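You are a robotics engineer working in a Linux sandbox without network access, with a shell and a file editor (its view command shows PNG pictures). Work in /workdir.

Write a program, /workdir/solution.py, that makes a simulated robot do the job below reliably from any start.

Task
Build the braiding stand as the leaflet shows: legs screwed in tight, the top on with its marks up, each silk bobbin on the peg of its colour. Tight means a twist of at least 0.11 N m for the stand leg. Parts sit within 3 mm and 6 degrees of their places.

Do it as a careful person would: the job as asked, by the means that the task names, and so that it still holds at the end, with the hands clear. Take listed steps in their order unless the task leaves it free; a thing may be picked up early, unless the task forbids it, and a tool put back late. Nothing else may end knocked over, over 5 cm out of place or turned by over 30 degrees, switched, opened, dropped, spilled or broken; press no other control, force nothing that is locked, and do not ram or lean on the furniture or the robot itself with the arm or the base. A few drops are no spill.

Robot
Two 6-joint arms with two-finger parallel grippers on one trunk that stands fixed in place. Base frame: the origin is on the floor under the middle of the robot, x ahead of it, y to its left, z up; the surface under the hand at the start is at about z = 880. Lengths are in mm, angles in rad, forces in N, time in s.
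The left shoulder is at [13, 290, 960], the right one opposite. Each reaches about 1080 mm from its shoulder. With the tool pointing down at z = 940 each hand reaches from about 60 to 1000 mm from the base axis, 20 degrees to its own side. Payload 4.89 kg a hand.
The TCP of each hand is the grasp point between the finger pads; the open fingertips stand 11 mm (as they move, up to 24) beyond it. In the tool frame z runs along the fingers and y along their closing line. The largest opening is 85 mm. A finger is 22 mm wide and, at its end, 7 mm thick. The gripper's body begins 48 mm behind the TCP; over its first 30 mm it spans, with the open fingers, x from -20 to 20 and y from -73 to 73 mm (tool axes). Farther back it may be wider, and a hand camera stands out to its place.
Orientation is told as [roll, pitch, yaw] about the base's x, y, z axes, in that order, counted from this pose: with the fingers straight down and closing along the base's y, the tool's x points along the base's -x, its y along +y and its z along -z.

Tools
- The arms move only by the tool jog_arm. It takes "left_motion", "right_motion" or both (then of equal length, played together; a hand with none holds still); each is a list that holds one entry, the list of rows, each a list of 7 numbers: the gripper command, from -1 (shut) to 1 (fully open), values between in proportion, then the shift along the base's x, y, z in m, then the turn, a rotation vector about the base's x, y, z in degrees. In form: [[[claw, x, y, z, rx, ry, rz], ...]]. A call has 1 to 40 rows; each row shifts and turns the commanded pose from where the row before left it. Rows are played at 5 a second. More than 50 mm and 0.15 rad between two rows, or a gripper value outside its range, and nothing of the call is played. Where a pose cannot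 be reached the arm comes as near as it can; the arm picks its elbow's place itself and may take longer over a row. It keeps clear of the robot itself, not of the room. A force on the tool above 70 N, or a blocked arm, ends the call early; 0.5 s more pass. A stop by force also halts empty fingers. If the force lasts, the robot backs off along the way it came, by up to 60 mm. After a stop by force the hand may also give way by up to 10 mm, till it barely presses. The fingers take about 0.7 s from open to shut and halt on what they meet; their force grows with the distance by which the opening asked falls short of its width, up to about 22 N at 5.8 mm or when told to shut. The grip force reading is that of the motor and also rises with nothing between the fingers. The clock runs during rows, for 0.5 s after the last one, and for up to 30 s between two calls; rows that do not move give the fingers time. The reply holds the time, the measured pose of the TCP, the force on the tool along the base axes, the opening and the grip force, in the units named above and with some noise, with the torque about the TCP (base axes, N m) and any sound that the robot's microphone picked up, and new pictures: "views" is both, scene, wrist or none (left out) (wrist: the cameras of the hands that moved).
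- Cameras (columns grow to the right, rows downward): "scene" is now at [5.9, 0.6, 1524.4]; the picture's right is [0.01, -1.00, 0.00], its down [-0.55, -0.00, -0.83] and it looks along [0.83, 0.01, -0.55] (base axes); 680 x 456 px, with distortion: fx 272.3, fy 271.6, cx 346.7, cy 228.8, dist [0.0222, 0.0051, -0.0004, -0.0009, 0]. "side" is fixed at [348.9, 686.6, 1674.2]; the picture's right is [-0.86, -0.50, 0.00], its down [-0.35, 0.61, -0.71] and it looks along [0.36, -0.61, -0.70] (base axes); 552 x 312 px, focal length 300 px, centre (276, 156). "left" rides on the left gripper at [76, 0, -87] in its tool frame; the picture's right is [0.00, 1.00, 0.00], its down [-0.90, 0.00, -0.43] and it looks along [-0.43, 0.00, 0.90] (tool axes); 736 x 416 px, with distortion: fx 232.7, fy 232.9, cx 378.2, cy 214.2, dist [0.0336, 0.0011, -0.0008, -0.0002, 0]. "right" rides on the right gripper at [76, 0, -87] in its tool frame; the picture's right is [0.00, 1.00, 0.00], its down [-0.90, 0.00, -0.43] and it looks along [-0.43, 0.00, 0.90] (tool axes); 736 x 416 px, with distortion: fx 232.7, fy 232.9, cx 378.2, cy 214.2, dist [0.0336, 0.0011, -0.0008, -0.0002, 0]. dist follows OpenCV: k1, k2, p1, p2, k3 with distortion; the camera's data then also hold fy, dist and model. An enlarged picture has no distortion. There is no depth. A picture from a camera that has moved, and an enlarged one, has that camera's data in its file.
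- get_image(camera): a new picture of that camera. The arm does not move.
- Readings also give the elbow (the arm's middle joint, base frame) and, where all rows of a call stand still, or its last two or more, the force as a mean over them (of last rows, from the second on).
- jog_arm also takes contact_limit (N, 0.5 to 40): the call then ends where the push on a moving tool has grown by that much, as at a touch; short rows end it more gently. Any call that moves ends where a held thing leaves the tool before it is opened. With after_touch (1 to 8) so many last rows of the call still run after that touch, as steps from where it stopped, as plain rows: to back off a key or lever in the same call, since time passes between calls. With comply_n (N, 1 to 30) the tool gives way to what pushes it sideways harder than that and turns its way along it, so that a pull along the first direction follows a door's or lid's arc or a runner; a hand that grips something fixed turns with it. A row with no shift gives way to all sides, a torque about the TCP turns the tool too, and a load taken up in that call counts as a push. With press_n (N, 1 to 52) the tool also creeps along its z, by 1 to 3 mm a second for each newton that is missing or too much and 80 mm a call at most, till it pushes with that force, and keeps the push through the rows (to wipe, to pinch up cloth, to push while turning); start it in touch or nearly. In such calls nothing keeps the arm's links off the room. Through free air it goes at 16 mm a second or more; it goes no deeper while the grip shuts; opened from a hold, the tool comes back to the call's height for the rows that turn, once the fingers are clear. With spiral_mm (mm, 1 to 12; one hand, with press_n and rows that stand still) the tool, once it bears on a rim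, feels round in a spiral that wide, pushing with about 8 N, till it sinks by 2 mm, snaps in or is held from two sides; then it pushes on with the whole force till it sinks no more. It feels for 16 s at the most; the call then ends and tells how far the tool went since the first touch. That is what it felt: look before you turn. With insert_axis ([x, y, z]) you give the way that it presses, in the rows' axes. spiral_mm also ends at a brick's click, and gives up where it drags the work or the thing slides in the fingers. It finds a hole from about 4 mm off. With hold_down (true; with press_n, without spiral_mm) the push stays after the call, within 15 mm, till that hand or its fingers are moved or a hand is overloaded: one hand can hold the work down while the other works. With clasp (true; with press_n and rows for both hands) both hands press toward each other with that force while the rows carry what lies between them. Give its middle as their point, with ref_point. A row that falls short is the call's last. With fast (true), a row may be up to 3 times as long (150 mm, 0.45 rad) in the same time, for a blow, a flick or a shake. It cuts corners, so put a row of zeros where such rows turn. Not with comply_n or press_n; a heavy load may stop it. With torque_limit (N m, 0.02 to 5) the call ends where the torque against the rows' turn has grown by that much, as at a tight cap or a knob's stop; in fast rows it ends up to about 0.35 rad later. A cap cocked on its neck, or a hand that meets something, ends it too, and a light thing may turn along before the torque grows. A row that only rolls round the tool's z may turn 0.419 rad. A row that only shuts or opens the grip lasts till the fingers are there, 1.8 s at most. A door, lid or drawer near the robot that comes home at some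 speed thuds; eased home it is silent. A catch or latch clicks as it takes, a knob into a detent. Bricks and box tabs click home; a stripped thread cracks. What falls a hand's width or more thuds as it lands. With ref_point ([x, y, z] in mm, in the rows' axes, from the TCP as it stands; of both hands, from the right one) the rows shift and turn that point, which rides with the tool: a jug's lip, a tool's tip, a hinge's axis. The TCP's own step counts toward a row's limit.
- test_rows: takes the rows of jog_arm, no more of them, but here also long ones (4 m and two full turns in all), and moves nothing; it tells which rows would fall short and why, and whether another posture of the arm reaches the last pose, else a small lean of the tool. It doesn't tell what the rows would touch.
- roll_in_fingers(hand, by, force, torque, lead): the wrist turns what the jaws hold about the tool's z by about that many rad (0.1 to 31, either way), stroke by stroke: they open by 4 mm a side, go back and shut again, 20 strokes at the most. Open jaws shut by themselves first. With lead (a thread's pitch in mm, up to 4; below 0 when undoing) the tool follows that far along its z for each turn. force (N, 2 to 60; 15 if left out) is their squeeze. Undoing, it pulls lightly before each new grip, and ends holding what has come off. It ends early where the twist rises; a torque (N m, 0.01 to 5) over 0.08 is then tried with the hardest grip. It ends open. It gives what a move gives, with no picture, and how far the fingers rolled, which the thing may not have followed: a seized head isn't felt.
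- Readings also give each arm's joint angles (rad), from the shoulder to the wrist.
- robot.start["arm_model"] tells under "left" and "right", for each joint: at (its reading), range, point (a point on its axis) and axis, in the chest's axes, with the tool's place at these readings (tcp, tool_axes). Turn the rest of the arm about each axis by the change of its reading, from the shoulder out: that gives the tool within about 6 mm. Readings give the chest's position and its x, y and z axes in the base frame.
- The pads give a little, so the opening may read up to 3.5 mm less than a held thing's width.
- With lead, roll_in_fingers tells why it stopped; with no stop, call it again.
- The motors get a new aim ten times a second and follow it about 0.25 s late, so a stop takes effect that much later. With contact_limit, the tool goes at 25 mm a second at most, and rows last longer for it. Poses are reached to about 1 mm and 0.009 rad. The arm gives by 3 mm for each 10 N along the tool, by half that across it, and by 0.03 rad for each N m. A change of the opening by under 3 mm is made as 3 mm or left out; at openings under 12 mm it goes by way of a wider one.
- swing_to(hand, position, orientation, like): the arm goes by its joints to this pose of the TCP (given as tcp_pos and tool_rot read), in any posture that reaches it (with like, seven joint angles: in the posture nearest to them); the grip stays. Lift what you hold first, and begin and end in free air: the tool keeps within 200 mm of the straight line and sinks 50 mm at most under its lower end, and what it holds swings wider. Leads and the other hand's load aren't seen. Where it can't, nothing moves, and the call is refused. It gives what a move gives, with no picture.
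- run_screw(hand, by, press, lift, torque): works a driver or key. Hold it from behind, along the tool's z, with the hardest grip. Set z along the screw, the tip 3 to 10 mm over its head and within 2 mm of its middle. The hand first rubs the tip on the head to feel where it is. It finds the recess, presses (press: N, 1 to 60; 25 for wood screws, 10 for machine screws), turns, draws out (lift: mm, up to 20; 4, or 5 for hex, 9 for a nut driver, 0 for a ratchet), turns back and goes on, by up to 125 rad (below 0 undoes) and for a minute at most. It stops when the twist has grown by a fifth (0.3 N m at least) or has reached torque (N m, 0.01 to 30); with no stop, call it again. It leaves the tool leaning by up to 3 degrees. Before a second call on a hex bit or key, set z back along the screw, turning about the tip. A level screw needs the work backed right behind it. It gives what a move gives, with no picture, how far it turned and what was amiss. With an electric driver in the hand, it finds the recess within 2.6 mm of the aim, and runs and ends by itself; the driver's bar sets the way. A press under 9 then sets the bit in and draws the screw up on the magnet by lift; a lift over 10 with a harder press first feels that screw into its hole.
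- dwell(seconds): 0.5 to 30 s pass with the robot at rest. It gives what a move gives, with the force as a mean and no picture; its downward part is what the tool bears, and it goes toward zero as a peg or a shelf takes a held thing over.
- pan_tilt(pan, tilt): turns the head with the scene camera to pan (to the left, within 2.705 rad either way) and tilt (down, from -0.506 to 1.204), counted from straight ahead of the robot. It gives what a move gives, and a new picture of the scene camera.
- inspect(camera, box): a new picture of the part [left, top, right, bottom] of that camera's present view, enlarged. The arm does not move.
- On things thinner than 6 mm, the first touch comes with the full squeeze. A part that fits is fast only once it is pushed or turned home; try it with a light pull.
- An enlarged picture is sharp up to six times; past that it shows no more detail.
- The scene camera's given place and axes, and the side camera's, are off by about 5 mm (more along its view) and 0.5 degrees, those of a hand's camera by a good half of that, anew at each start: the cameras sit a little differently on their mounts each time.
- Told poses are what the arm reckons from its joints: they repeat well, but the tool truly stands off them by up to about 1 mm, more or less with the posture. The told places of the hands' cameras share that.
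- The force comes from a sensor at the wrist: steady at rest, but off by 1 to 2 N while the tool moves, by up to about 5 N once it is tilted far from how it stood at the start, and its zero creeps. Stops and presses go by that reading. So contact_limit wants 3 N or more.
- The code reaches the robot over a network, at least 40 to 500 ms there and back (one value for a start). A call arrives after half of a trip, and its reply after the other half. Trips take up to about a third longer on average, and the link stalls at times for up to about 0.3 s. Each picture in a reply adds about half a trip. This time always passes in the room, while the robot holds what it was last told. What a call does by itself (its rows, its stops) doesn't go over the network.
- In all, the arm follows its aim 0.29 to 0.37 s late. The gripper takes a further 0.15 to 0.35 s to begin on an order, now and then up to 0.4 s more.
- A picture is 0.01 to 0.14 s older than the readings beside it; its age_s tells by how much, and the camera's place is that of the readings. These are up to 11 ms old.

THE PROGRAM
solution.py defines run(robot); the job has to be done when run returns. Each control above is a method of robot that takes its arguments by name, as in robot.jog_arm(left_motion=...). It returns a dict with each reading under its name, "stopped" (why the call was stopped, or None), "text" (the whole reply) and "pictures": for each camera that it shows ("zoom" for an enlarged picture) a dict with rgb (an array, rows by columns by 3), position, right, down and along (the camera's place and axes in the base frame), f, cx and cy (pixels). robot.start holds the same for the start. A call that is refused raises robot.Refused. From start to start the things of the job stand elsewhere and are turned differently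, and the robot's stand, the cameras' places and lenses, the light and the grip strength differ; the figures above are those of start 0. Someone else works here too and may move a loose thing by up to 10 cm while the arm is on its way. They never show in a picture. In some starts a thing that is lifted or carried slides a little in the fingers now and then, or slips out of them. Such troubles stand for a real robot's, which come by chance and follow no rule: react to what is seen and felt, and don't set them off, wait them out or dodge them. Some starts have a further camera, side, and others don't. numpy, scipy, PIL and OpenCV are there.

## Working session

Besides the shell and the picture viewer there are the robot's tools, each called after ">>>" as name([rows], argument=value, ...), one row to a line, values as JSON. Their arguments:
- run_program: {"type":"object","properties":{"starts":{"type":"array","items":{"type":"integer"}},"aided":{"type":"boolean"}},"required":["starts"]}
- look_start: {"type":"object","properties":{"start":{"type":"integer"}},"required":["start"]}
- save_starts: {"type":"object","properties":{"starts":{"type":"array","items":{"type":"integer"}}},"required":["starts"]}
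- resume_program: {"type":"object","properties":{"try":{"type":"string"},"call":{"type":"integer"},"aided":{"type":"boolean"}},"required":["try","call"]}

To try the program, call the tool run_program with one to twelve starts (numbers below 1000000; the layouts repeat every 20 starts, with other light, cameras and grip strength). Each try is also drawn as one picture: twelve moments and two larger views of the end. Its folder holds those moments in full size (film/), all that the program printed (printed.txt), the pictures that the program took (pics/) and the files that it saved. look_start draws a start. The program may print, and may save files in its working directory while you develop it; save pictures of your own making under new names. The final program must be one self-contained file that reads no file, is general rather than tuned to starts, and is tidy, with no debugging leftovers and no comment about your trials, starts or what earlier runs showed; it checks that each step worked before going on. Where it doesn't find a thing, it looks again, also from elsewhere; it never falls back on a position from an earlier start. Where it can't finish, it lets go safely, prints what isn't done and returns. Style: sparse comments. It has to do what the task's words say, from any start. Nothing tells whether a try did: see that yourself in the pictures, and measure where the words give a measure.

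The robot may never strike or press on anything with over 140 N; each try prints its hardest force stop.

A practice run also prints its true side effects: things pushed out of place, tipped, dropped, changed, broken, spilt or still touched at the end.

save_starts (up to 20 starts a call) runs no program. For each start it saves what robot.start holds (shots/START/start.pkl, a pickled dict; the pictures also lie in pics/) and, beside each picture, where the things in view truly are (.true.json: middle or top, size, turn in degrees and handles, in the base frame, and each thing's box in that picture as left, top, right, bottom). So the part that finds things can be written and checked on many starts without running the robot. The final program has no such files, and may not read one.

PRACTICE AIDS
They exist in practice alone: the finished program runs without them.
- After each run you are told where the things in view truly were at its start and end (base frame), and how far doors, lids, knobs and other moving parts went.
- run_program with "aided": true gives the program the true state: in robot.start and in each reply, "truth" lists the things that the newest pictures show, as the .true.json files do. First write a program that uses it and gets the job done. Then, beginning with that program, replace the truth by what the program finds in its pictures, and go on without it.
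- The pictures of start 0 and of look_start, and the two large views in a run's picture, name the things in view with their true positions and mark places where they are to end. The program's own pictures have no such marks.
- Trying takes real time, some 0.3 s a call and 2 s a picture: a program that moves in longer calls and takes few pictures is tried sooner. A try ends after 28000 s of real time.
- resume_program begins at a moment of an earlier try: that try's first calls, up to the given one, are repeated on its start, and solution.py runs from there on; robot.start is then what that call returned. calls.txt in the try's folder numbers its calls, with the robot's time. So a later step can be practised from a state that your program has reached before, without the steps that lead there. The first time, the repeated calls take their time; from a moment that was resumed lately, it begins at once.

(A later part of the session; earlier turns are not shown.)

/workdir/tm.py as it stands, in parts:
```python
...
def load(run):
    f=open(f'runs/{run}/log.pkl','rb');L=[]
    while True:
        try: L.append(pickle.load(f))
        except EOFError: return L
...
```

```bash
cd /workdir && cat src/g_*.py; cat devtail.py; cat ed.py; cat build.sh mkdev.sh
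```

```text
# ---------------------------------------------------------------- the job

def seats_at(point, n=24):
    return [level(point, yaw) for yaw in circle(n)]


def squared(pose):
    """A round part's pose turned about its axis so that its y is level."""
    across = np.cross(Z, pose.axis)
    if length(across) < 0.3:
        return pose
    return Pose(pose.t, np.transpose([np.cross(unit(across), pose.axis), unit(across), pose.axis]))


def apart(a, b):
    """Roughly how far a hand's parts lie apart in two poses."""
    return length(a.t - b.t) + 60 * length(rotvec(a.R @ b.R.T))


class Job(Bench):

    # choosing

    def place_costs(self, hand, part, t, R, spheres, goals):
        """For tool poses in the part's frame and for each goal: the cost of setting down, and the wrist's twist."""
        t = np.concatenate([goal(t) for goal in goals])
        R = np.concatenate([goal.R @ R for goal in goals])
        _, first, back = np.unique(np.round(np.c_[t * 3, R.reshape(-1, 9) * 200] + 0.123), axis=0,
                                   return_index=True, return_inverse=True)
        cost = hand.arm.strain(t[first], R[first], spheres, self.obstacles(part), self.clutter(), part.hover)
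        twist = hand.arm.solve(t[first], R[first])[1]
        if isinstance(part, Leg):
            cost += 3 * np.clip(-0.3 - twist, 0, None)
        return (values[back.ravel()].reshape(len(goals), -1) for values in (cost, twist))

    def best_grasp(self, part, goals, kinds=None, source=None):
        """The hand, grasps and tool pose that best take the part to one of the goals; None if there are none."""
        source = source or part.pose
        source += Z * np.clip(self.floor(source(part.middle)) - part.bottom(source), 0, 2)
        source = source if part is self.top else squared(source)
        best, least = None, np.inf
        for hand in self.hands:
            for grasps in kinds or part.grasps:
                spheres = np.r_[hand_balls(grasps.opening), hand_balls(grasps.width)]
                t, R = source(grasps.t), source.R @ grasps.R
                twist = hand.arm.solve(t, R)[1]
                cost = hand.arm.strain(t, R, spheres, self.obstacles(part), self.clutter(), part.rise) + grasps.costs
                cost += 0.3 * np.abs(twist - hand.arm.twist(hand.aim)) + length(t - hand.aim.t) / 300
                cost += 8 * np.abs(R[:, 2, 1])
                fit = np.flatnonzero(cost < least)
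                if len(fit):
                    more, twists = self.place_costs(hand, part, grasps.t[fit], grasps.R[fit], spheres, goals)
                    total = cost[fit] + (more + 0.3 * np.abs(twists - twist[fit])).min(0)
                    if total.min() < least:
                        k, least = fit[total.argmin()], total.min()
                        best = hand, grasps, Pose(t[k], R[k])
        return best

    def best_seat(self, hand, host, seats):
        tool = hand.grip.inv()
        spheres = np.r_[hand_balls(hand.width), hand_balls(hand.width + 12)]
        cost, twist = self.place_costs(hand, hand.load, tool.t[None], tool.R[None], spheres,
                                       [host.pose @ seat for seat in seats])
        total = (cost + np.abs(twist - hand.arm.twist(hand.aim)))[:, 0]
        return seats[total.argmin()] if np.isfinite(total.min()) else None

    def possible(self, part, host, seats):
        hand = self.holder(part)
        return self.best_seat(hand, host, seats) if hand else self.best_grasp(part, [host.pose @ s for s in seats])

    def lay_bys(self, part):
        """Free places where the part can be set down to be taken anew, the nearest first."""
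        if isinstance(part, Leg):
            places = [(self.base, Pose(hole + Z * Leg.loose_height)) for hole in Base.holes]
            places += [(self.board, Pose(slot)) for slot in Board.slots]
        else:
            upright = part is self.top or abs(part.pose.axis[2]) > 0.7
            R, height = part.rests[0 if upright else 1]
            places = [(self.board, Pose([x, y, height] - R @ part.middle, R))
                      for x in range(-90, 100, 45) for y in range(-260, 360, 45)]
        others = [solid for other in (self.base, *self.loose) if other.pose and other is not part
                  and not (isinstance(part, Leg) and other is self.base) for solid in other.obstacles()]
        for host, seat in sorted(places, key=lambda place: length(place[0].pose(place[1].t) - part.pose.t)):
            pose = host.pose @ seat
            if length(pose.t - part.pose.t) > 20 and gaps(placed(part.balls, pose)[None], others).min() > 25:
                seats = [Pose(seat.t, turn(Z * yaw) @ seat.R) for yaw in circle(24)]
                yield host, seats + [s @ end for s in seats for end in part.ends[1:]]

    # handling

    def pick(self, part, goals, kinds=None):
        for _ in range(6):
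            choice = self.best_grasp(part, goals, kinds)
            if not choice:
                raise Trouble(f'no hand can take the {part.name} where it is')
            hand, grasps, tool = choice
            self.move(hand, tool + Z * part.rise, grasps.opening)
            before = part.pose
            self.sight(hand, part)
            change = swing(before.axis, part.pose.axis)
            tool = Pose(part.centre + change @ (tool.t - before(part.middle)), change @ tool.R)
            turned = abs(wrap(part.pose.yaw - before.yaw, np.pi / 2)) if part is self.top else 0
            if apart(tool + Z * part.rise, hand.aim) < 9 and turned < 0.1:
                break
        else:
            raise Trouble(f'the {part.name} does not stay where it is seen')
        if hand.lower(tool, 6) > 4:
            raise Trouble(f'something is in the way of the fingers at the {part.name}')
        before = part.centre
        view = hand.look(part.pose(part.balls[:, :3]), 15)
        if not self.refit(part, [view], spread(2, 2, 0.02, 0.02), enough=0.55) or length(part.centre - before) > 5:
            raise Trouble(f'the {part.name} has moved')
        hand.fingers(0)
        if abs(hand.width + 1 - grasps.width) > 4:
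            hand.fingers(grasps.opening)
            raise Trouble(f'the fingers missed the {part.name}')
        part.seat, part.grasp, part.taken_from = None, grasps, part.pose
        hand.hold(part)
        return hand

    def sight_legs(self, hand, tool):
        """Looks at the legs' ends from beside the place where the top is to go, for it hides them there."""
        aside = np.sign(hand.grip.t[1]) * (abs(hand.grip.t[1]) + 90)
        pose = tool @ Pose([-55, aside, 0])
        if hand.arm.solve(pose.t[None], pose.R[None])[0][0] < 10:
            return False
        self.move(hand, pose)
        tenons = Tenons()
        view = hand.look(self.base.pose(Base.holes + tenons.middle), 22).without(placed(Top.balls, self.top.pose))
        pose, score = locate([view], tenons, self.base.pose, spread(3, 1, 0, 0.02))
        if score > 0.62:
            self.put(self.base, pose)
        return score > 0.62

    def set_down(self, hand, host, seats):
        """Brings the load into one of the seats of the base or the board, and keeps hold of it."""
        part, misses = hand.load, 0
        for _ in range(8):
            seat = self.best_seat(hand, host, seats)
            if not seat:
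                raise Trouble(f'the {part.name} is held so that it cannot be set down')
            above = host.pose @ seat @ hand.grip.inv() + Z * part.hover
            known = part is self.top and host is self.base and self.sight_legs(hand, above)
            self.move(hand, host.pose @ seat @ hand.grip.inv() + Z * part.hover)
            self.sight_load(hand)
            if host is self.base and not known:
                self.sight_base([hand.look(host.pose(seat.t * [1, 1, 0]), 100)])
            elif host is self.board and isinstance(part, Leg):
                self.refit(host, [hand.look(host.pose(seat.t), 100)], spread(3, 0.5, 0, 0.005))
            tool = host.pose @ seat @ hand.grip.inv()
            if apart(tool + Z * part.hover, hand.aim) > 8:
                continue
            tool += heading(tool.yaw + 2.4 * (misses - 1)) * 0.55 * misses ** 0.5
            if abs(hand.lower(tool, part.force, 3)) < 2.5 or host is self.board:
                return seat
            misses += 1
            hand.slide(tool + Z * part.hover)
        raise Trouble(f'the {part.name} does not go into its place')

    def take(self, part, goals):
        """Picks the part up and lifts it clear; one that slides far at once is put back and taken anew."""
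        for attempt in range(3):
            hand = self.pick(part, goals)
            hand.slide(hand.aim + Z * part.hover, 10)
            self.sight_load(hand)
            risen = part.centre[2] - part.taken_from(part.middle)[2]
            if risen > part.hover - 10:
                break
            if attempt == 2 or hand.lower(hand.aim + -Z * risen, part.force) > 2.5:
                hand.slide(hand.aim + Z * (part.hover + part.taken_from(part.middle)[2] - part.centre[2]), 10)
                break
            self.let_go(hand, part)
        return hand

    def carry(self, part, host, seats):
        hand = self.holder(part) or self.take(part, [host.pose @ seat for seat in seats])
        return hand, self.set_down(hand, host, seats)

    def let_go(self, hand, part):
        hand.load = None
        hand.fingers(part.grasp.opening)
        hand.slide(hand.aim + Z * part.rise, 20)

    def bring(self, part, seats):
        """Carries the part to one of the base's seats, by way of a new grasp where one won't do."""
        if not self.possible(part, self.base, seats):
            goals = [self.base.pose @ seat for seat in seats]
            for host, interim in self.lay_bys(part):
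                if self.best_grasp(part, goals, None, host.pose @ interim[0]) and self.possible(part, host, interim):
                    self.let_go(self.carry(part, host, interim)[0], part)
                    break
            else:
                raise Trouble(f'no hand can bring the {part.name} to its place')
        return self.carry(part, self.base, seats)

    # the legs

    def stroke(self, hand, leg, hole, angle, step):
        """Turns the gripped leg clockwise under a light push; True if the twist stopped it."""
        centre, angles = self.base.pose(hole), [0.0]
        while angles[-1] < angle - 0.01:
            slow = leg.screwed + angles[-1] + step > Leg.travel - 2
            angles.append(min(angle, angles[-1] + (0.11 if slow else step)))
        start, before = Pose(-centre) @ hand.aim, hand.arm.twist(hand.pose)
        stopped = hand.play([level(centre - Z * (1.5 + a * Leg.lead), -a) @ start for a in angles[:40]],
                            torque_limit=0.17)
        leg.screwed += before - hand.arm.twist(hand.pose)
        leg.seat = Pose(hole + Z * max(0, Leg.loose_height - leg.screwed * Leg.lead))
        leg.pose = self.base.pose @ leg.seat
        return bool(stopped)

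    def screw(self, hand, leg, hole):
        """Turns the leg in, stroke by stroke; True once it is tight."""
        hand.load, stops = None, 0
        self.stroke(hand, leg, hole, min(hand.arm.twist(hand.aim) + TWIST, 3), 0.14)
        for _ in range(12):
            hand.fingers(33)
            idle = hand.torque[2]
            twist = hand.arm.twist(hand.aim)
            back = max(0, min(2 * TWIST, max(Leg.travel + 2.5 - leg.screwed, 3)) - TWIST - twist)
            upright = Pose(leg.pose(Leg.in_line[0].t[0]), swing(hand.aim.axis, -Z) @ hand.aim.R)
            rows = int(abs(back) / 0.41) + 1
            hand.play(hand.line(hand.aim, upright, 10)
                      + [Pose(upright.t, turn(Z * back * k / rows) @ upright.R) for k in range(1, rows + 1)])
            hand.fingers(0)
            if abs(hand.width - 23.5) > 4:
                leg.lose()
                raise Trouble('the leg has left the fingers')
            stops = stops + 1 if self.stroke(hand, leg, hole, hand.arm.twist(hand.aim) + TWIST, 0.41) else 0
            if stops > 1 or abs(hand.torque[2] - idle) > 0.145:
                return True
            if leg.screwed > Leg.travel + 8:
                break
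        return False

    def fit_leg(self, hole):
        seats = seats_at(hole + Z * Leg.loose_height)
        spot = self.base.pose(hole)
        spare = [leg for leg in self.legs if not leg.done]
        if not any(leg.pose for leg in spare):
            self.find(spare[0])
        leg = min((leg for leg in spare if leg.pose),
                  key=lambda leg: (not self.holder(leg), length(leg.pose.t - spot) > 10, leg.pose.tilt < 0.2,
                                   length(leg.pose.t - spot)))
        hand = None
        if self.holder(leg) or length(leg.pose.t - spot) > 10 or leg.pose.tilt > 0.2:
            hand, seat = self.bring(leg, seats)
            leg.screwed = 0.0
            if hand.grip.axis[2] > -0.99:
                self.let_go(hand, leg)
                hand = None
        hand = hand or self.pick(leg, [self.base.pose @ seat for seat in seats], Leg.in_line)
        tight = self.screw(hand, leg, hole)
        self.let_go(hand, leg)
        views = [hand.look(leg.pose(leg.balls[:, :3]), 25), hand.look(spot, 100)]
        self.sight_base(views[1:])
        leg.seat = None
        if not self.refit(leg, views, spread(2, 3, 0.01), spread(6, 6, 0.1, 0.1)):
            leg.lose()
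            raise Trouble('the leg is not seen in its hole')
        if not (tight and self.sits(leg, Pose(hole), 4 if abs(leg.screwed - Leg.travel) < 2 else 2.5)):
            leg.screwed = np.clip((Leg.loose_height - self.base.pose.local(leg.pose.t)[2]) / Leg.lead, 0, Leg.travel)
            raise Trouble('the leg is not screwed down')
        self.fix(leg, Pose(hole))

    # the top and the bobbins

    def sits(self, part, seat, tolerance=2.5):
        pose = self.base.pose @ seat
        return length(part.centre - pose(part.middle)) < tolerance and abs(part.pose.axis @ pose.axis) > 0.997

    def fix(self, part, seat):
        part.seat, part.pose, part.done = seat, self.base.pose @ seat, True

    def fit(self, part, seats):
        if not part.pose:
            self.find(part)
        if self.holder(part) or not self.sits(part, seats[0], 6):
            hand, seat = self.bring(part, seats)
            self.let_go(hand, part)
            self.sight(hand, part)
            if not self.sits(part, seat):
                raise Trouble(f'the {part.name} does not sit in its place')
        self.fix(part, min(seats, key=lambda seat: apart(self.base.pose @ seat, part.pose)))

    def review(self):
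        """Checks the top and the bobbins once more, with the hands clear."""
        for hand in self.hands:
            self.park(hand)
        views = [self.tile(self.base.pose.t + Z * 70)]
        for part in (self.top, *self.bobbins):
            if part.done:
                pose, score = locate([self.unblocked(views[0], part)], part, part.pose, spread(4, 3, 0.01), tries=3)
                if score < 0.55 or length(pose(part.middle) - part.centre) > 8:
                    part.lose()

    # the whole

    def retreat(self):
        """After trouble: an empty hand opens, and a hand that is low goes up."""
        for hand in self.hands:
            if not hand.load and hand.opening < 40:
                hand.fingers(max(44, hand.width + 14))
            if hand.aim.t[2] < 1110:
                hand.slide(hand.aim + Z * 50)

    def put_away(self):
        """Sets down whatever is held and parks the hands."""
        for hand in self.hands:
            part = hand.load
            if part:
                try:
                    self.set_down(hand, *next(place for place in self.lay_bys(part) if self.best_seat(hand, *place)))
                except (Trouble, StopIteration):
                    hand.lower(Pose([*hand.aim.t[:2], self.mat], hand.aim.R), 5)
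                self.let_go(hand, part)
        for hand in self.hands:
            self.park(hand)

    def persist(self, step, *arguments, attempts=7):
        """Carries out a step, anew after each trouble; False if it never works."""
        for attempt in range(attempts):
            try:
                if attempt:
                    self.retreat()
                if self.surveyed and not any(hand.load for hand in self.hands):
                    for part in (self.base, *self.loose):
                        if not part.pose and (part is self.base or not part.sought):
                            self.find(part)
                step(*arguments)
                return True
            except (Trouble, self.robot.Refused) as trouble:
                self.note(trouble)
        return False

    def note(self, trouble):
        print('Trouble:', trouble)

    def build(self):
        self.surveyed = False
        self.surveyed = self.persist(self.survey, attempts=3)
        if not self.surveyed:
            return
        holes = sorted(Base.holes, key=lambda hole: -self.base.pose(hole) @ (X + 2 * Y))
        if not all(self.persist(self.fit_leg, hole) for hole in holes):
            return
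        for _ in range(2):
            if not (self.top.done or self.persist(self.fit, self.top, seats_at(Z * 168.0, 4))):
                return
            for bobbin in sorted(self.bobbins, key=lambda bobbin: bobbin.pose.t[0] if bobbin.pose else np.inf):
                seats = [seat @ end for end in Bobbin.ends for seat in seats_at(Base.pegs[bobbin.colour] + Z * 20)]
                if not (bobbin.done or self.persist(self.fit, bobbin, seats)):
                    self.persist(self.put_away, attempts=2)
            self.persist(self.review, attempts=2)
            if all(part.done for part in self.loose):
                return


def run(robot):
    job = Job(robot)
    job.build()
    job.surveyed = False
    job.persist(job.put_away, attempts=3)
    left = [part.name for part in job.loose if not part.done]
    print('Not in place: ' + ', '.join(left) if left else 'The stand is built.')


# ================================================================ development logging
import pickle, time, sys, traceback
np.set_printoptions(precision=2, suppress=True, linewidth=200)
LIMIT = 5
_S = dict(truth=[], clock=0, n=0, out=None, job=None)
def say(*a):
    print('%4d %6.1f' % (_S['n'], _S['clock']), *a, file=_S['out'] or sys.stdout, flush=True)
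class Logged:
    def __init__(s, robot):
        s.robot = robot; s.start = robot.start; s.Refused = robot.Refused; s.f = open('log.pkl', 'wb')
        s.dump('start', {}, robot.start)
    def dump(s, name, kw, r):
        pickle.dump(dict(n=_S['n'], name=name, kw=kw, at=time.time(), reply={k: (v if k != 'pictures' else {a: {x: y for x, y in b.items() if x != 'rgb'} for a, b in v.items()}) for k, v in r.items()}), s.f); s.f.flush()
    def __getattr__(s, name):
        def call(**kw):
            _S['n'] += 1
            if _S['clock'] > 820: raise RuntimeError('too long')
            try: r = getattr(s.robot, name)(**kw)
            except s.Refused as e:
                say('REFUSED', name, e); s.dump(name, kw, dict(refused=str(e))); raise
            s.dump(name, kw, r); seen(name, kw, r)
            return r
        return call
def seen(name, kw, r):
    _S['clock'] = r.get('clock', _S['clock'])
    t = r.get('truth')
    if t: _S['truth'] = t['things'] if isinstance(t, dict) else t
    if name == 'jog_arm':
        h = 'left' if 'left_motion' in kw else 'right'
        ex = [l for l in r['text'].split('\n') if l and not l.startswith(('left_', 'right_', 'chest', 'head', 'clock', 'left j', 'right j', 'stopped'))]
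        say('    jog', h[0], len(kw[h + '_motion'][0]), np.array(r[h + '_tcp_pos']), 'q%.2f' % r[h + '_joint angles'][6], 'F', np.array(r[h + '_force']), 'Tz', r[h + '_torque'][2], 'w', r[h + '_grip_width'], (r['stopped'] or '')[:90], str(ex)[:150] if ex else '')
def err(part, pose):
    name = {Top: 'round stand top', Bobbin: 'silk bobbin', Leg: 'stand leg', Base: 'braiding stand base', Tenons: 'braiding stand base'}.get(type(part))
    c = pose({Leg: Z * 78, Base: Z, Tenons: Z}.get(type(part), part.middle))
    ts = [t for t in _S['truth'] if t['name'] == name]
    s = '%s tilt %.1f yaw %.1f' % (c.round(1), np.degrees(pose.tilt), np.degrees(pose.yaw))
    if ts:
        t = min(ts, key=lambda t: length(t['centre'] - c)); s += ' ERR %s (tilt %s yaw %s)' % ((c - t['centre']).round(1), t['tilt'], t['yaw'])
    return s
_locate = locate
def locate(views, part, guess, doubt, *a, **k):
    pose, score = _locate(views, part, guess, doubt, *a, **k)
    say('      locate', part.name, '%.2f' % score, 'moved %.1f' % length(pose(part.middle) - guess(part.middle)), err(part, pose))
    return pose, score
def _trace(cls, name):
    f = getattr(cls, name)
    def g(self, *a, **k):
        _S['job'] = self
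        if name == 'note':
            _S['notes'] = _S.get('notes', 0) + 1
            if _S['notes'] > LIMIT: say('ABORT', *a); raise RuntimeError('too many troubles')
        say(' ' * (0 if name in ('fit', 'fit_leg', 'survey', 'note') else 2) + name.upper(), *[getattr(x, 'name', x) for x in a if isinstance(x, (Part, Hand, Exception, np.ndarray))])
        r = f(self, *a, **k)
        if name == 'calibrate': say('   mount', a[0].camera.mount * [1, 1, 1, 57.3, 57.3, 57.3], err(self.base, self.base.pose))
        if name == 'pick': say('   picked', r.name, 'lean %.0f' % np.degrees(np.arccos(min(1, -r.pose.axis[2]))), 'grip', r.grip.t)
        if name == 'sight_load': say('   grip', a[0].grip.t, a[0].grip.axis)
        return r
    setattr(cls, name, g)
for _n in 'survey calibrate find sight sight_base sight_load sight_legs take pick set_down screw let_go fit fit_leg review retreat put_away note'.split(): _trace(Job, _n)
_run = run
def run(robot):
    _S['out'] = open('out.txt', 'w'); t0 = time.time()
    try: _run(Logged(robot))
    except Exception:
        say(traceback.format_exc()); print(traceback.format_exc()[-600:])
    print('clock', _S['clock'], 'calls', _S['n'], 'real %.0f' % (time.time() - t0))
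def sub(f,a,b,n=1):
    s=open(f).read();assert s.count(a)>=1,(f,a);assert n==0 or s.count(a)==n,(f,a,s.count(a));open(f,'w').write(s.replace(a,b))
def between(f,a,b,new):
    s=open(f).read();i=s.index(a);j=s.index(b,i+1);open(f,'w').write(s[:i]+new+s[j:])
A,B,C,D,E,F,G=('src/'+n+'.py' for n in 'a_geo b_parts c_vision d_arm e_hand f_bench g_job'.split())
cat src/[a-z]_*.py > main.py
sh build.sh; cat main.py devtail.py > solution.py
```

```bash
cd /workdir && ls; ls -d tries/* 2>/dev/null | tail -20; cat show.sh; cat sim.py; cat data.py; cat cs.py
```

```text
__pycache__
build.sh
cases
cols.pkl
cs.py
data.py
dev.py
devtail.py
e1.py
e2.py
e3.py
e4.py
e5.py
e6.py
e7.py
ed.py
lib0.py
main.py
mkdev.sh
mont.py
mounts.pkl
mounts2.pkl
pics
replay.py
runs
shots
show.sh
sim.py
solution.py
src
src_010
start0
t1.py
t10.py
t11.py
t12.py
t13.py
t14.py
t15.py
t16.py
t17.py
t18.py
t19.py
t2.py
t3.py
t4.py
t5.py
t6.py
t7.py
t8.py
t9.py
t_core.py
tm.py
v
# show.sh run from to : log without search noise
awk -v a=${2:-0} -v b=${3:-9999} '$1>=a && $1<=b' runs/$1/out.txt | cut -c1-${W:-170}
# offline planning test: a fake robot that teleports, truth instead of vision
from main import *
import pickle,json,glob,time,sys
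np.set_printoptions(precision=2,suppress=True,linewidth=200)
class Fake:
    class Refused(Exception): pass
    def __init__(s,n):
        s.start=pickle.load(open(f'shots/{n}/start.pkl','rb'));s.r=dict(s.start);s.rows=0
    def jog_arm(s,contact_limit=None,torque_limit=None,**kw):
        (k,rows),=kw.items();n=k[:-7];r=s.r
        t=np.array(r[n+'_tcp_pos']);R=Rotation.from_euler('xyz',r[n+'_tool_rot']).as_matrix();r['stopped']=None
        assert 1<=len(rows[0])<=40
        for w in rows[0]:
            w=np.array(w);rv=np.radians(w[4:]);assert length(w[1:4])<=.05 and (length(rv)<=.15 or length(rv)<.419 and abs(unit(rv)@R[:,2])>.9999),w
            t=t+w[1:4]*1000;R=turn(rv)@R;s.rows+=1
        r[n+'_tcp_pos']=t;r[n+'_tool_rot']=Rotation.from_matrix(R).as_euler('xyz');r[n+'_grip_width']=(w[0]+1)*42.5 or s.w
        r[n+'_torque']=[0,0,0]
        if torque_limit and s.leg.screwed>20: r['stopped']='torque';r[n+'_torque']=[0,0,.2]
        return r
class J(Job):
    def survey(s):
        for h in s.hands: s.park(h)
        T=json.load(open(glob.glob(f'shots/{s.n}/pics/*scene.true.json')[0]));T=T['things'] if isinstance(T,dict) else T
        l=max([t for t in T if t['name']=='stand leg'],key=lambda x:x['centre'][1])['centre'];B=np.array([l[0]-168,l[1]+190,916.]);d=s.shift(B)
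        B=B+d;s.base.pose=Pose(B);s.board.pose=Pose(B+[68,0,-24]);s.leaflet.pose=Pose(B+[232,-143,-36])
        for leg,sl in zip(s.legs,Board.slots): leg.pose=s.board.pose@Pose(sl)
        t=[t for t in T if t['name']=='round stand top'][0];s.top.pose=level(t['centre']+Z*9+d,np.radians(t['yaw']))
        bs=[t for t in T if t['name']=='silk bobbin'];s.rng.shuffle(bs)
        for b,t in zip(s.bobbins,bs): b.pose=level(t['centre']+d) if t['tilt']<45 else level(t['centre']+d,np.radians(t['yaw']-90))@Pose(0,turn(Y*np.pi/2))
        s.out=[]
    def sight(s,*a): pass
    sight_base=sight_load=sight
    def refit(s,part,*a,**k):
        if isinstance(part,Leg) and part.screwed>20: part.pose=part.pose+Z*(916-part.pose.t[2])
        return True
    def sight_legs(s,*a): return True
    def review(s): pass
    def best_grasp(s,part,*a,**k):
        r=Job.best_grasp(s,part,*a,**k)
        if r: s.robot.w=r[1].width;s.robot.leg=part
        return r
    def pick(s,part,*a):
        s.t0=time.time();h=Job.pick(s,part,*a);s.out.append('%s%s%d/%d'%(part.name[0].upper(),h.name[0],np.degrees(np.arccos(min(1,-h.pose.axis[2]))),part.grasp.opening));return h
    def set_down(s,h,host,seats):
        r=Job.set_down(s,h,host,seats);s.out.append(('>%d '%np.degrees(np.arccos(min(1,-h.pose.axis[2])))) if host is s.base else '>board ');return r
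    def note(s,t): s.out.append('[%s]'%t)
def lower(self,goal,force,beyond=0):
    self.slide(goal);return 0
Hand.lower=lower;Hand.look=lambda *a:None
def go(n,seed=0,shift=lambda B:np.zeros(3),cls=J):
    j=cls(Fake(n));j.n=n;j.rng=np.random.default_rng(seed);j.shift=shift;t0=time.time()
    j.build()
    if not all(p.done for p in j.loose): j.out.append('FAILED')
    print(n,''.join(j.out),j.robot.rows,'%.0fs'%(time.time()-t0),flush=True);return j
if __name__=='__main__':
    for n in map(int,sys.argv[1:]): go(n,n)
import pickle,glob,os,numpy as np
from PIL import Image
from scipy.spatial.transform import Rotation as Rot
np.set_printoptions(precision=2,suppress=True,linewidth=200)
R0=np.diag([-1.,1.,-1.])
RUNS=['007_start2','007_start5','007_start14']+['009_start%d'%s for s in (0,4,9,10,11,12,13,15,16,19)]
class Shot:
    @property
    def pic(s):
        return dict(s.meta,rgb=np.array(Image.open(s.file).convert('RGB')))
    def tr(s,name):
        return [x for x in s.truth if x['name']==name]
def shots(run):
    d='/workdir/runs/'+run
    log=pickle.load(open(d+'/log.pkl','rb'))
    files=[f for f in sorted(glob.glob(d+'/pics/*.png')) if not os.path.basename(f).startswith('000')]
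    out=[];last=None;k=0
    for e in log:
        r=e['reply']
        if 'left_tcp_pos' in r: last=r
        for name,meta in r.get('pictures',{}).items():
            s=Shot();s.file=files[k];k+=1;assert s.file.endswith(name+'.png'),(s.file,name)
            s.meta=meta;s.zoom=name=='zoom';s.cam=e['kw']['camera'] if s.zoom else name;s.n=e['n'];s.truth=r.get('truth') or [];s.run=run
            s.tcp=s.R=None
            if s.cam in('left','right'):
                s.tcp=np.array(last[s.cam+'_tcp_pos']);s.R=Rot.from_euler('xyz',last[s.cam+'_tool_rot']).as_matrix()@R0;s.width=last[s.cam+'_grip_width']
            out.append(s)
    return out
def base_of(sh):
    l=max(sh[0].tr('stand leg'),key=lambda x:x['centre'][1])['centre']
    return np.array([l[0]-168,l[1]+190,916.])
# offline access to recorded fit cases
import pickle,glob,sys,numpy as np
from PIL import Image
import main as M
from main import *
np.set_printoptions(precision=1,suppress=True,linewidth=200)
def P(t): return None if t is None else Pose(*t)
def cases(pat='*'):
    return [c for f in sorted(glob.glob(f'/workdir/cases/{pat}.pkl')) for c in pickle.load(open(f,'rb'))]
def view(v):
    pic=dict(v['pic']);pic['rgb']=np.array(Image.open(pic['file']).convert('RGB'))
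    w=View(pic,np.zeros(6));w.eye=P(v['eye']);w.clear=np.unpackbits(v['clear'])[:w.clear.size].reshape(w.clear.shape).astype(np.float32);return w
class B(Job):
    def __init__(s,c):
        s.hands=[];s.base,s.board,s.leaflet,s.top=Base(),Board(),Leaflet(),Top();s.legs=[Leg() for _ in range(4)];s.bobbins=[Bobbin(k) for k in SILKS];s.loose=[*s.legs,s.top,*s.bobbins]
        s.all=[s.base,s.board,s.leaflet,*s.loose]
        for p,t in zip(s.all,c['poses']): p.pose=P(t)
        s.part=s.all[c['index']];s.views=[view(v) for v in c['views']];s.hand=P(c['hand'])
def err(c,part,pose):
    name={Top:'round stand top',Bobbin:'silk bobbin',Leg:'stand leg',Base:'braiding stand base'}.get(type(part))
    if pose is None: return None
    x=pose({Leg:Z*78,Base:Z}.get(type(part),part.middle));ts=[t for t in c['truth'] if t['name']==name]
    if not ts: return np.full(3,np.nan)
    t=min(ts,key=lambda t:length(t['centre']-x));return x-t['centre']
```

```bash
cd /workdir && grep -v ' jog ' runs/011_start9/out.txt | awk '$1>=150' | cut -c1-190 | awk 'NR<30 || /NOTE|FIND|PICK|ABORT|0\.[78][0-9] moved/' | head -70; cat tm.py; ls runs/011_start9 runs/011_start9/pics | tail -32
```

```text
 150  393.3   SIGHT left top
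 151  393.3       locate top 0.91 moved 2.3 [580.9 347.1 900.3] tilt 0.1 yaw 30.2 ERR [ 0.9 -0.9 -0.7] (tilt 0 yaw 121.0)
 153  396.9       locate top 0.89 moved 0.1 [581.  347.  900.4] tilt 0.0 yaw 30.4 ERR [ 1.  -1.  -0.6] (tilt 0 yaw 121.0)
 154  400.2    picked left lean 0 grip [ 0.04 47.29  7.66]
 155  402.2   SIGHT_LOAD left
 156  402.2       locate top 0.91 moved 2.0 [582.3 345.4 942. ] tilt 0.4 yaw 28.9 ERR [ 0.3 -1.6 -1. ] (tilt 0 yaw 119.0)
 156  402.2    grip [-1.76 46.55  7.91] [-0.  0. -1.]
 156  402.2   SET_DOWN left base
 156  402.2   SIGHT_LEGS left
 158  407.9 NOTE the top slipped out of the fingers
 158  407.9   RETREAT
 160  411.9   FIND top
 161  411.9       locate top 0.00 moved 0.0 [581.  347.  900.4] tilt 0.0 yaw 13.4 ERR [-125.   125.   -33.6] (tilt 27 yaw 112.0)
 161  411.9       locate top 0.41 moved 8.6 [708.  217.  900.7] tilt 0.0 yaw 22.0 ERR [  2.   -5.  -33.3] (tilt 27 yaw 112.0)
 161  411.9       locate top 0.51 moved 7.0 [701.3 215.6 895.9] tilt 22.1 yaw 22.6 ERR [ -4.7  -6.4 -38.1] (tilt 27 yaw 112.0)
 163  416.2       locate top 0.14 moved 1.3 [579.9 347.8 900.4] tilt 0.0 yaw 17.5 ERR [-126.1  125.8  -33.6] (tilt 27 yaw 112.0)
 163  416.2       locate top 0.33 moved 1.8 [797.1 245.  889.3] tilt 0.0 yaw -23.0 ERR [ 91.1  23.  -44.7] (tilt 27 yaw 112.0)
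 163  416.2       locate top 0.44 moved 10.9 [795.5 243.5 878.3] tilt 16.0 yaw -44.0 ERR [ 89.5  21.5 -55.7] (tilt 27 yaw 112.0)
 163  416.2       locate top 0.35 moved 1.8 [679.9 151.8 901.4] tilt 0.0 yaw -4.0 ERR [-26.1 -70.2 -32.6] (tilt 27 yaw 112.0)
 163  416.2       locate top 0.40 moved 3.8 [679.7 146.6 902.8] tilt 4.7 yaw -3.9 ERR [-26.3 -75.4 -31.2] (tilt 27 yaw 112.0)
 163  416.2       locate top 0.39 moved 1.8 [709.9 231.5 900.2] tilt 0.0 yaw -29.0 ERR [  3.9   9.5 -33.8] (tilt 27 yaw 112.0)
 163  416.2       locate top 0.40 moved 3.5 [712.2 231.3 898.8] tilt 1.8 yaw -31.0 ERR [  6.2   9.3 -35.2] (tilt 27 yaw 112.0)
 164  416.2       locate top 0.16 moved 1.0 [581.4 346.2 900.5] tilt 0.0 yaw 51.4 ERR [-124.6  124.2  -33.5] (tilt 27 yaw 112.0)
 164  416.2       locate top 0.36 moved 3.5 [709.7 233.4 902.1] tilt 0.0 yaw -37.0 ERR [  3.7  11.4 -31.9] (tilt 27 yaw 112.0)
 164  416.2       locate top 0.44 moved 11.9 [717.6 232.2 910. ] tilt 18.9 yaw 32.1 ERR [ 11.6  10.2 -24. ] (tilt 27 yaw 112.0)
 164  416.2       locate top 0.35 moved 5.8 [684.6 146.5 901.5] tilt 0.0 yaw 1.0 ERR [-21.4 -75.5 -32.5] (tilt 27 yaw 112.0)
 164  416.2       locate top 0.43 moved 3.1 [680.1 147.1 902.3] tilt 4.6 yaw -4.3 ERR [-25.9 -74.9 -31.7] (tilt 27 yaw 112.0)
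 164  416.2       locate top 0.36 moved 1.5 [783.9 243.9 888.6] tilt 0.0 yaw 32.0 ERR [ 77.9  21.9 -45.4] (tilt 27 yaw 112.0)
 164  416.2       locate top 0.44 moved 3.3 [784.6 242.1 886.9] tilt 15.2 yaw -42.8 ERR [ 78.6  20.1 -47.1] (tilt 27 yaw 112.0)
 167  416.2       locate top 0.71 moved 16.3 [726.6 229.7 913.3] tilt 24.9 yaw 29.1 ERR [ 20.6   7.7 -20.7] (tilt 27 yaw 112.0)
 192  465.1 NOTE the left hand fell short: stopped in row 7 (left hand): the arm was blocked; the commanded pose is now the measured one
 192  465.1   FIND top
 194  467.1 NOTE the left hand fell short: stopped in row 2 (left hand): the arm was blocked; the commanded pose is now the measured one
 194  467.1   FIND top
 201  469.8       locate top 0.83 moved 29.3 [710.3 223.6 929.8] tilt 26.9 yaw 28.9 ERR [ 4.3  1.6 -4.2] (tilt 27 yaw 112.0)
 201  469.8 NOTE no hand can bring the top to its place
 201  469.8 NOTE no hand can bring the top to its place
 201  469.8 ABORT no hand can bring the top to its place
    if _S['notes'] > LIMIT: say('ABORT', *a); raise RuntimeError('too many troubles')
import pickle,sys
def load(run):
    f=open(f'runs/{run}/log.pkl','rb');L=[]
    while True:
        try: L.append(pickle.load(f))
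        except EOFError: return L
if __name__=='__main__':
    L=load(sys.argv[1]);c=0
    for a,b in zip(L,L[1:]):
        k=b['reply'].get('clock',c)
        print('%d%s %.0f/%.1f'%(b['n'],b['name'][0],b['at']-a['at'],k-c),end='; ');c=k
210_zoom.json
210_zoom.png
212_left.json
212_left.png
214_left.json
214_left.png
216_left.json
216_left.png
218_left.json
218_left.png
220_left.json
220_left.png
224_right.json
224_right.png
226_right.json
226_right.png
229_left.json
229_left.png
231_left.json
231_left.png
233_left.json
233_left.png
235_zoom.json
235_zoom.png
236_zoom.json
236_zoom.png
238_zoom.json
238_zoom.png
239_zoom.json
239_zoom.png
240_zoom.json
240_zoom.png
```

```bash
cd /workdir && ls runs/011_start9/pics | grep png | tail -32 | tr '\n' ' '; cat mont.py; python3 - <<'E'
from tm import load
L=load('011_start9')
for e in L[158:]:
    if e['reply'].get('pictures'): print(e['n'],e['name'],e['kw'],list(e['reply']['pictures']))
for t in L[-1]['reply']['truth']['things'] if isinstance(L[-1]['reply']['truth'],dict) else L[-1]['reply']['truth']: print(t)
E
```

```text
182_zoom.png 183_zoom.png 186_zoom.png 188_zoom.png 192_zoom.png 197_left.png 199_zoom.png 200_zoom.png 201_zoom.png 202_zoom.png 203_zoom.png 204_zoom.png 205_zoom.png 207_zoom.png 208_zoom.png 209_zoom.png 210_zoom.png 212_left.png 214_left.png 216_left.png 218_left.png 220_left.png 224_right.png 226_right.png 229_left.png 231_left.png 233_left.png 235_zoom.png 236_zoom.png 238_zoom.png 239_zoom.png 240_zoom.png import sys
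from PIL import Image, ImageDraw
out=sys.argv[1]; cols=int(sys.argv[2]); fs=sys.argv[3:]
sc=1.0
if fs[0].replace('.','').isdigit(): sc=float(fs[0]); fs=fs[1:]
ims=[Image.open(f).convert('RGB') for f in fs]
ims=[i.resize((int(i.width*sc),int(i.height*sc)),Image.LANCZOS) for i in ims]
w=max(i.width for i in ims); h=max(i.height for i in ims)
W=Image.new('RGB',(w*cols,h*((len(ims)+cols-1)//cols)))
d=ImageDraw.Draw(W)
for k,i in enumerate(ims):
    W.paste(i,((k%cols)*w,(k//cols)*h)); d.text(((k%cols)*w+3,(k//cols)*h+3),'/'.join(fs[k].replace('/pics','').split('/')[-2:]),fill=(255,255,0),stroke_width=1,stroke_fill=(0,0,0))
W.save(out)
161 get_image {'camera': 'left'} ['left']
163 inspect {'camera': 'scene', 'box': [240, 153, 407, 265]} ['zoom']
164 inspect {'camera': 'scene', 'box': [264, 147, 432, 260]} ['zoom']
165 inspect {'camera': 'scene', 'box': [180, 142, 343, 252]} ['zoom']
166 inspect {'camera': 'scene', 'box': [227, 208, 442, 352]} ['zoom']
167 inspect {'camera': 'scene', 'box': [120, 200, 329, 340]} ['zoom']
168 inspect {'camera': 'scene', 'box': [353, 153, 525, 268]} ['zoom']
169 inspect {'camera': 'scene', 'box': [340, 217, 562, 365]} ['zoom']
170 inspect {'camera': 'scene', 'box': [99, 138, 259, 245]} ['zoom']
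171 inspect {'camera': 'scene', 'box': [20, 192, 222, 328]} ['zoom']
172 inspect {'camera': 'scene', 'box': [446, 158, 622, 276]} ['zoom']
173 inspect {'camera': 'scene', 'box': [451, 226, 680, 379]} ['zoom']
175 get_image {'camera': 'left'} ['left']
177 get_image {'camera': 'left'} ['left']
179 get_image {'camera': 'left'} ['left']
181 get_image {'camera': 'left'} ['left']
183 get_image {'camera': 'left'} ['left']
186 get_image {'camera': 'right'} ['right']
188 get_image {'camera': 'right'} ['right']
191 get_image {'camera': 'left'} ['left']
193 get_image {'camera': 'left'} ['left']
195 get_image {'camera': 'left'} ['left']
197 inspect {'camera': 'scene', 'box': [240, 153, 407, 265]} ['zoom']
198 inspect {'camera': 'scene', 'box': [264, 147, 432, 260]} ['zoom']
199 inspect {'camera': 'scene', 'box': [180, 142, 343, 252]} ['zoom']
200 inspect {'camera': 'scene', 'box': [227, 208, 442, 352]} ['zoom']
201 inspect {'camera': 'scene', 'box': [120, 200, 329, 340]} ['zoom']
{'name': 'round stand top', 'centre': [706.0, 222.0, 934.0], 'size': [148.0, 148.0, 18.0], 'yaw': 112.0, 'tilt': 27, 'foot_top_z': [878.0, 989.0]}
{'name': 'silk bobbin', 'centre': [665.0, -78.0, 912.0], 'size': [36.0, 34.0, 40.0], 'yaw': -46.0, 'tilt': 0, 'foot_top_z': [892.0, 932.0]}
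{'name': 'silk bobbin', 'centre': [650.0, -231.0, 912.0], 'size': [36.0, 34.0, 40.0], 'yaw': 90.0, 'tilt': 0, 'foot_top_z': [892.0, 932.0]}
{'name': 'silk bobbin', 'centre': [659.0, 91.0, 912.0], 'size': [36.0, 34.0, 40.0], 'yaw': -134.0, 'tilt': 0, 'foot_top_z': [892.0, 932.0]}
{'name': 'silk bobbin', 'centre': [720.0, 219.0, 912.0], 'size': [36.0, 34.0, 40.0], 'yaw': -80.0, 'tilt': 0, 'foot_top_z': [892.0, 932.0]}
{'name': 'stand leg', 'centre': [588.0, 102.0, 994.0], 'size': [24.0, 24.0, 176.0], 'yaw': -8.0, 'tilt': 0, 'foot_top_z': [906.0, 1082.0]}
{'name': 'stand leg', 'centre': [514.0, 102.0, 994.0], 'size': [24.0, 24.0, 176.0], 'yaw': 6.0, 'tilt': 0, 'foot_top_z': [906.0, 1082.0]}
{'name': 'stand leg', 'centre': [589.0, 28.0, 994.0], 'size': [24.0, 24.0, 176.0], 'yaw': 8.0, 'tilt': 0, 'foot_top_z': [906.0, 1082.0]}
{'name': 'stand leg', 'centre': [515.0, 28.0, 994.0], 'size': [24.0, 24.0, 176.0], 'yaw': -24.0, 'tilt': 0, 'foot_top_z': [906.0, 1082.0]}
{'name': 'button packet', 'centre': [310.0, -570.0, 883.0], 'size': [86.0, 120.0, 6.0], 'yaw': -90.0, 'tilt': 0, 'foot_top_z': [880.0, 886.0]}
{'name': 'bag sealer arm', 'centre': [410.0, -784.0, 1020.0], 'handles': [[410.0, -694.0, 1075.0]], 'moves': 'turns', 'axis': [1.0, 0.0, 0.0], 'pivot': [410.0, -950.0, 960.0], 'now': 20.0, 'shut_open': [20.0, 0.0]}
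{'name': 'rubber stamp', 'centre': [420.0, 710.0, 919.0], 'size': [62.0, 32.0, 78.0], 'yaw': -90.0, 'tilt': 0, 'foot_top_z': [880.0, 958.0], 'handles': [[420.0, 710.0, 941.0]]}
{'name': 'repair ticket', 'centre': [320.0, 710.0, 881.0], 'size': [100.0, 70.0, 2.0], 'yaw': -90.0, 'tilt': 0, 'foot_top_z': [880.0, 881.0]}
{'name': 'gummed tape dispenser lever', 'centre': [455.0, 872.0, 1066.0], 'handles': [[460.0, 858.0, 1100.0]], 'moves': 'turns', 'axis': [0.0, -1.0, 0.0], 'pivot': [440.0, 886.0, 950.0], 'now': -0.0, 'shut_open': [0.0, 65.0]}
{'name': 'bag sealer', 'centre': [372.0, -810.0, 927.0], 'size': [320.0, 175.0, 95.0], 'yaw': -90.0, 'tilt': 0, 'foot_top_z': [880.0, 975.0]}
{'name': 'bag sealer cord', 'centre': [556.0, -704.0, 887.0], 'corners': [[460.0, -900.0, 892.0], [460.0, -900.0, 892.0], [682.0, -571.0, 914.0], [674.0, -569.0, 887.0]], 'top_z': 935.0}
```

```bash
cd /workdir && python3 mont.py v/a.png 2 runs/011_start9/pics/197_left.png runs/011_start9/pics/200_zoom.png runs/011_start9/pics/212_left.png runs/011_start9/pics/240_zoom.png; ls runs/011_start9; head -c 1500 runs/011_start9/calls.txt
```

```text
calls.txt
film
film.png
log.pkl
out.txt
pics
printed.txt
solution.py
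1 2.7 s jog_arm
2 5.5 s jog_arm
3 6.8 s pan_tilt
4 7.2 s get_image
5 8.1 s inspect
6 8.6 s inspect
7 9.0 s inspect
8 19.8 s jog_arm
9 20.1 s inspect
10 24.2 s jog_arm
11 24.5 s inspect
12 29.5 s jog_arm
13 29.9 s inspect
14 34.0 s jog_arm
15 38.0 s jog_arm
16 38.3 s inspect
17 42.5 s jog_arm
18 42.8 s inspect
19 47.7 s jog_arm
20 48.0 s inspect
21 53.1 s jog_arm
22 53.4 s inspect
23 58.6 s jog_arm
24 58.9 s inspect
25 61.1 s jog_arm
26 62.9 s jog_arm
27 63.2 s inspect
28 67.6 s jog_arm
29 67.9 s inspect
30 68.5 s inspect
31 72.1 s jog_arm
32 77.0 s jog_arm
33 79.2 s jog_arm
34 83.5 s jog_arm
35 85.3 s jog_arm
36 89.5 s jog_arm
37 91.5 s jog_arm
38 95.6 s jog_arm
39 97.4 s jog_arm
40 101.6 s jog_arm
41 103.3 s jog_arm
42 107.5 s jog_arm
43 109.3 s jog_arm
44 113.9 s jog_arm
45 115.9 s jog_arm
46 120.0 s jog_arm
47 121.8 s jog_arm
48 128.4 s jog_arm
49 130.4 s jog_arm
50 132.2 s jog_arm
51 132.4 s inspect
52 132.9 s inspect
53 136.4 s jog_arm
54 136.6 s inspect
55 141.8 s jog_arm
56 142.0 s inspect
57 144.3 s jog_arm
58 146.0 s jog_arm
59 146.3 s inspect
60 151.0 s jog_arm
61 151.3 s inspect
62 151.9 s inspect
63 155.4 s jog_arm
64 160.8 s jog_arm
65 163.0 s jog_arm
66 167.2 s jog_arm
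67 169.0 s jog_arm
68 173.4 s jog_arm
69 175.5 s jog_arm
70 179.7 s jog_arm
71 181.8 s jog_arm
72 185.9 s jog_arm
73 188.1 s jog_arm
74 192.3 s jog_arm
75 194.1 s jog_arm
76 198.4 s jog_arm
77 200.7 s jog_arm
78 204.8 s jog_arm
79 206.7 s jog_arm
80 213.0 s jog_arm
81 214.8 s jog_arm
82 216.5 s jo
```

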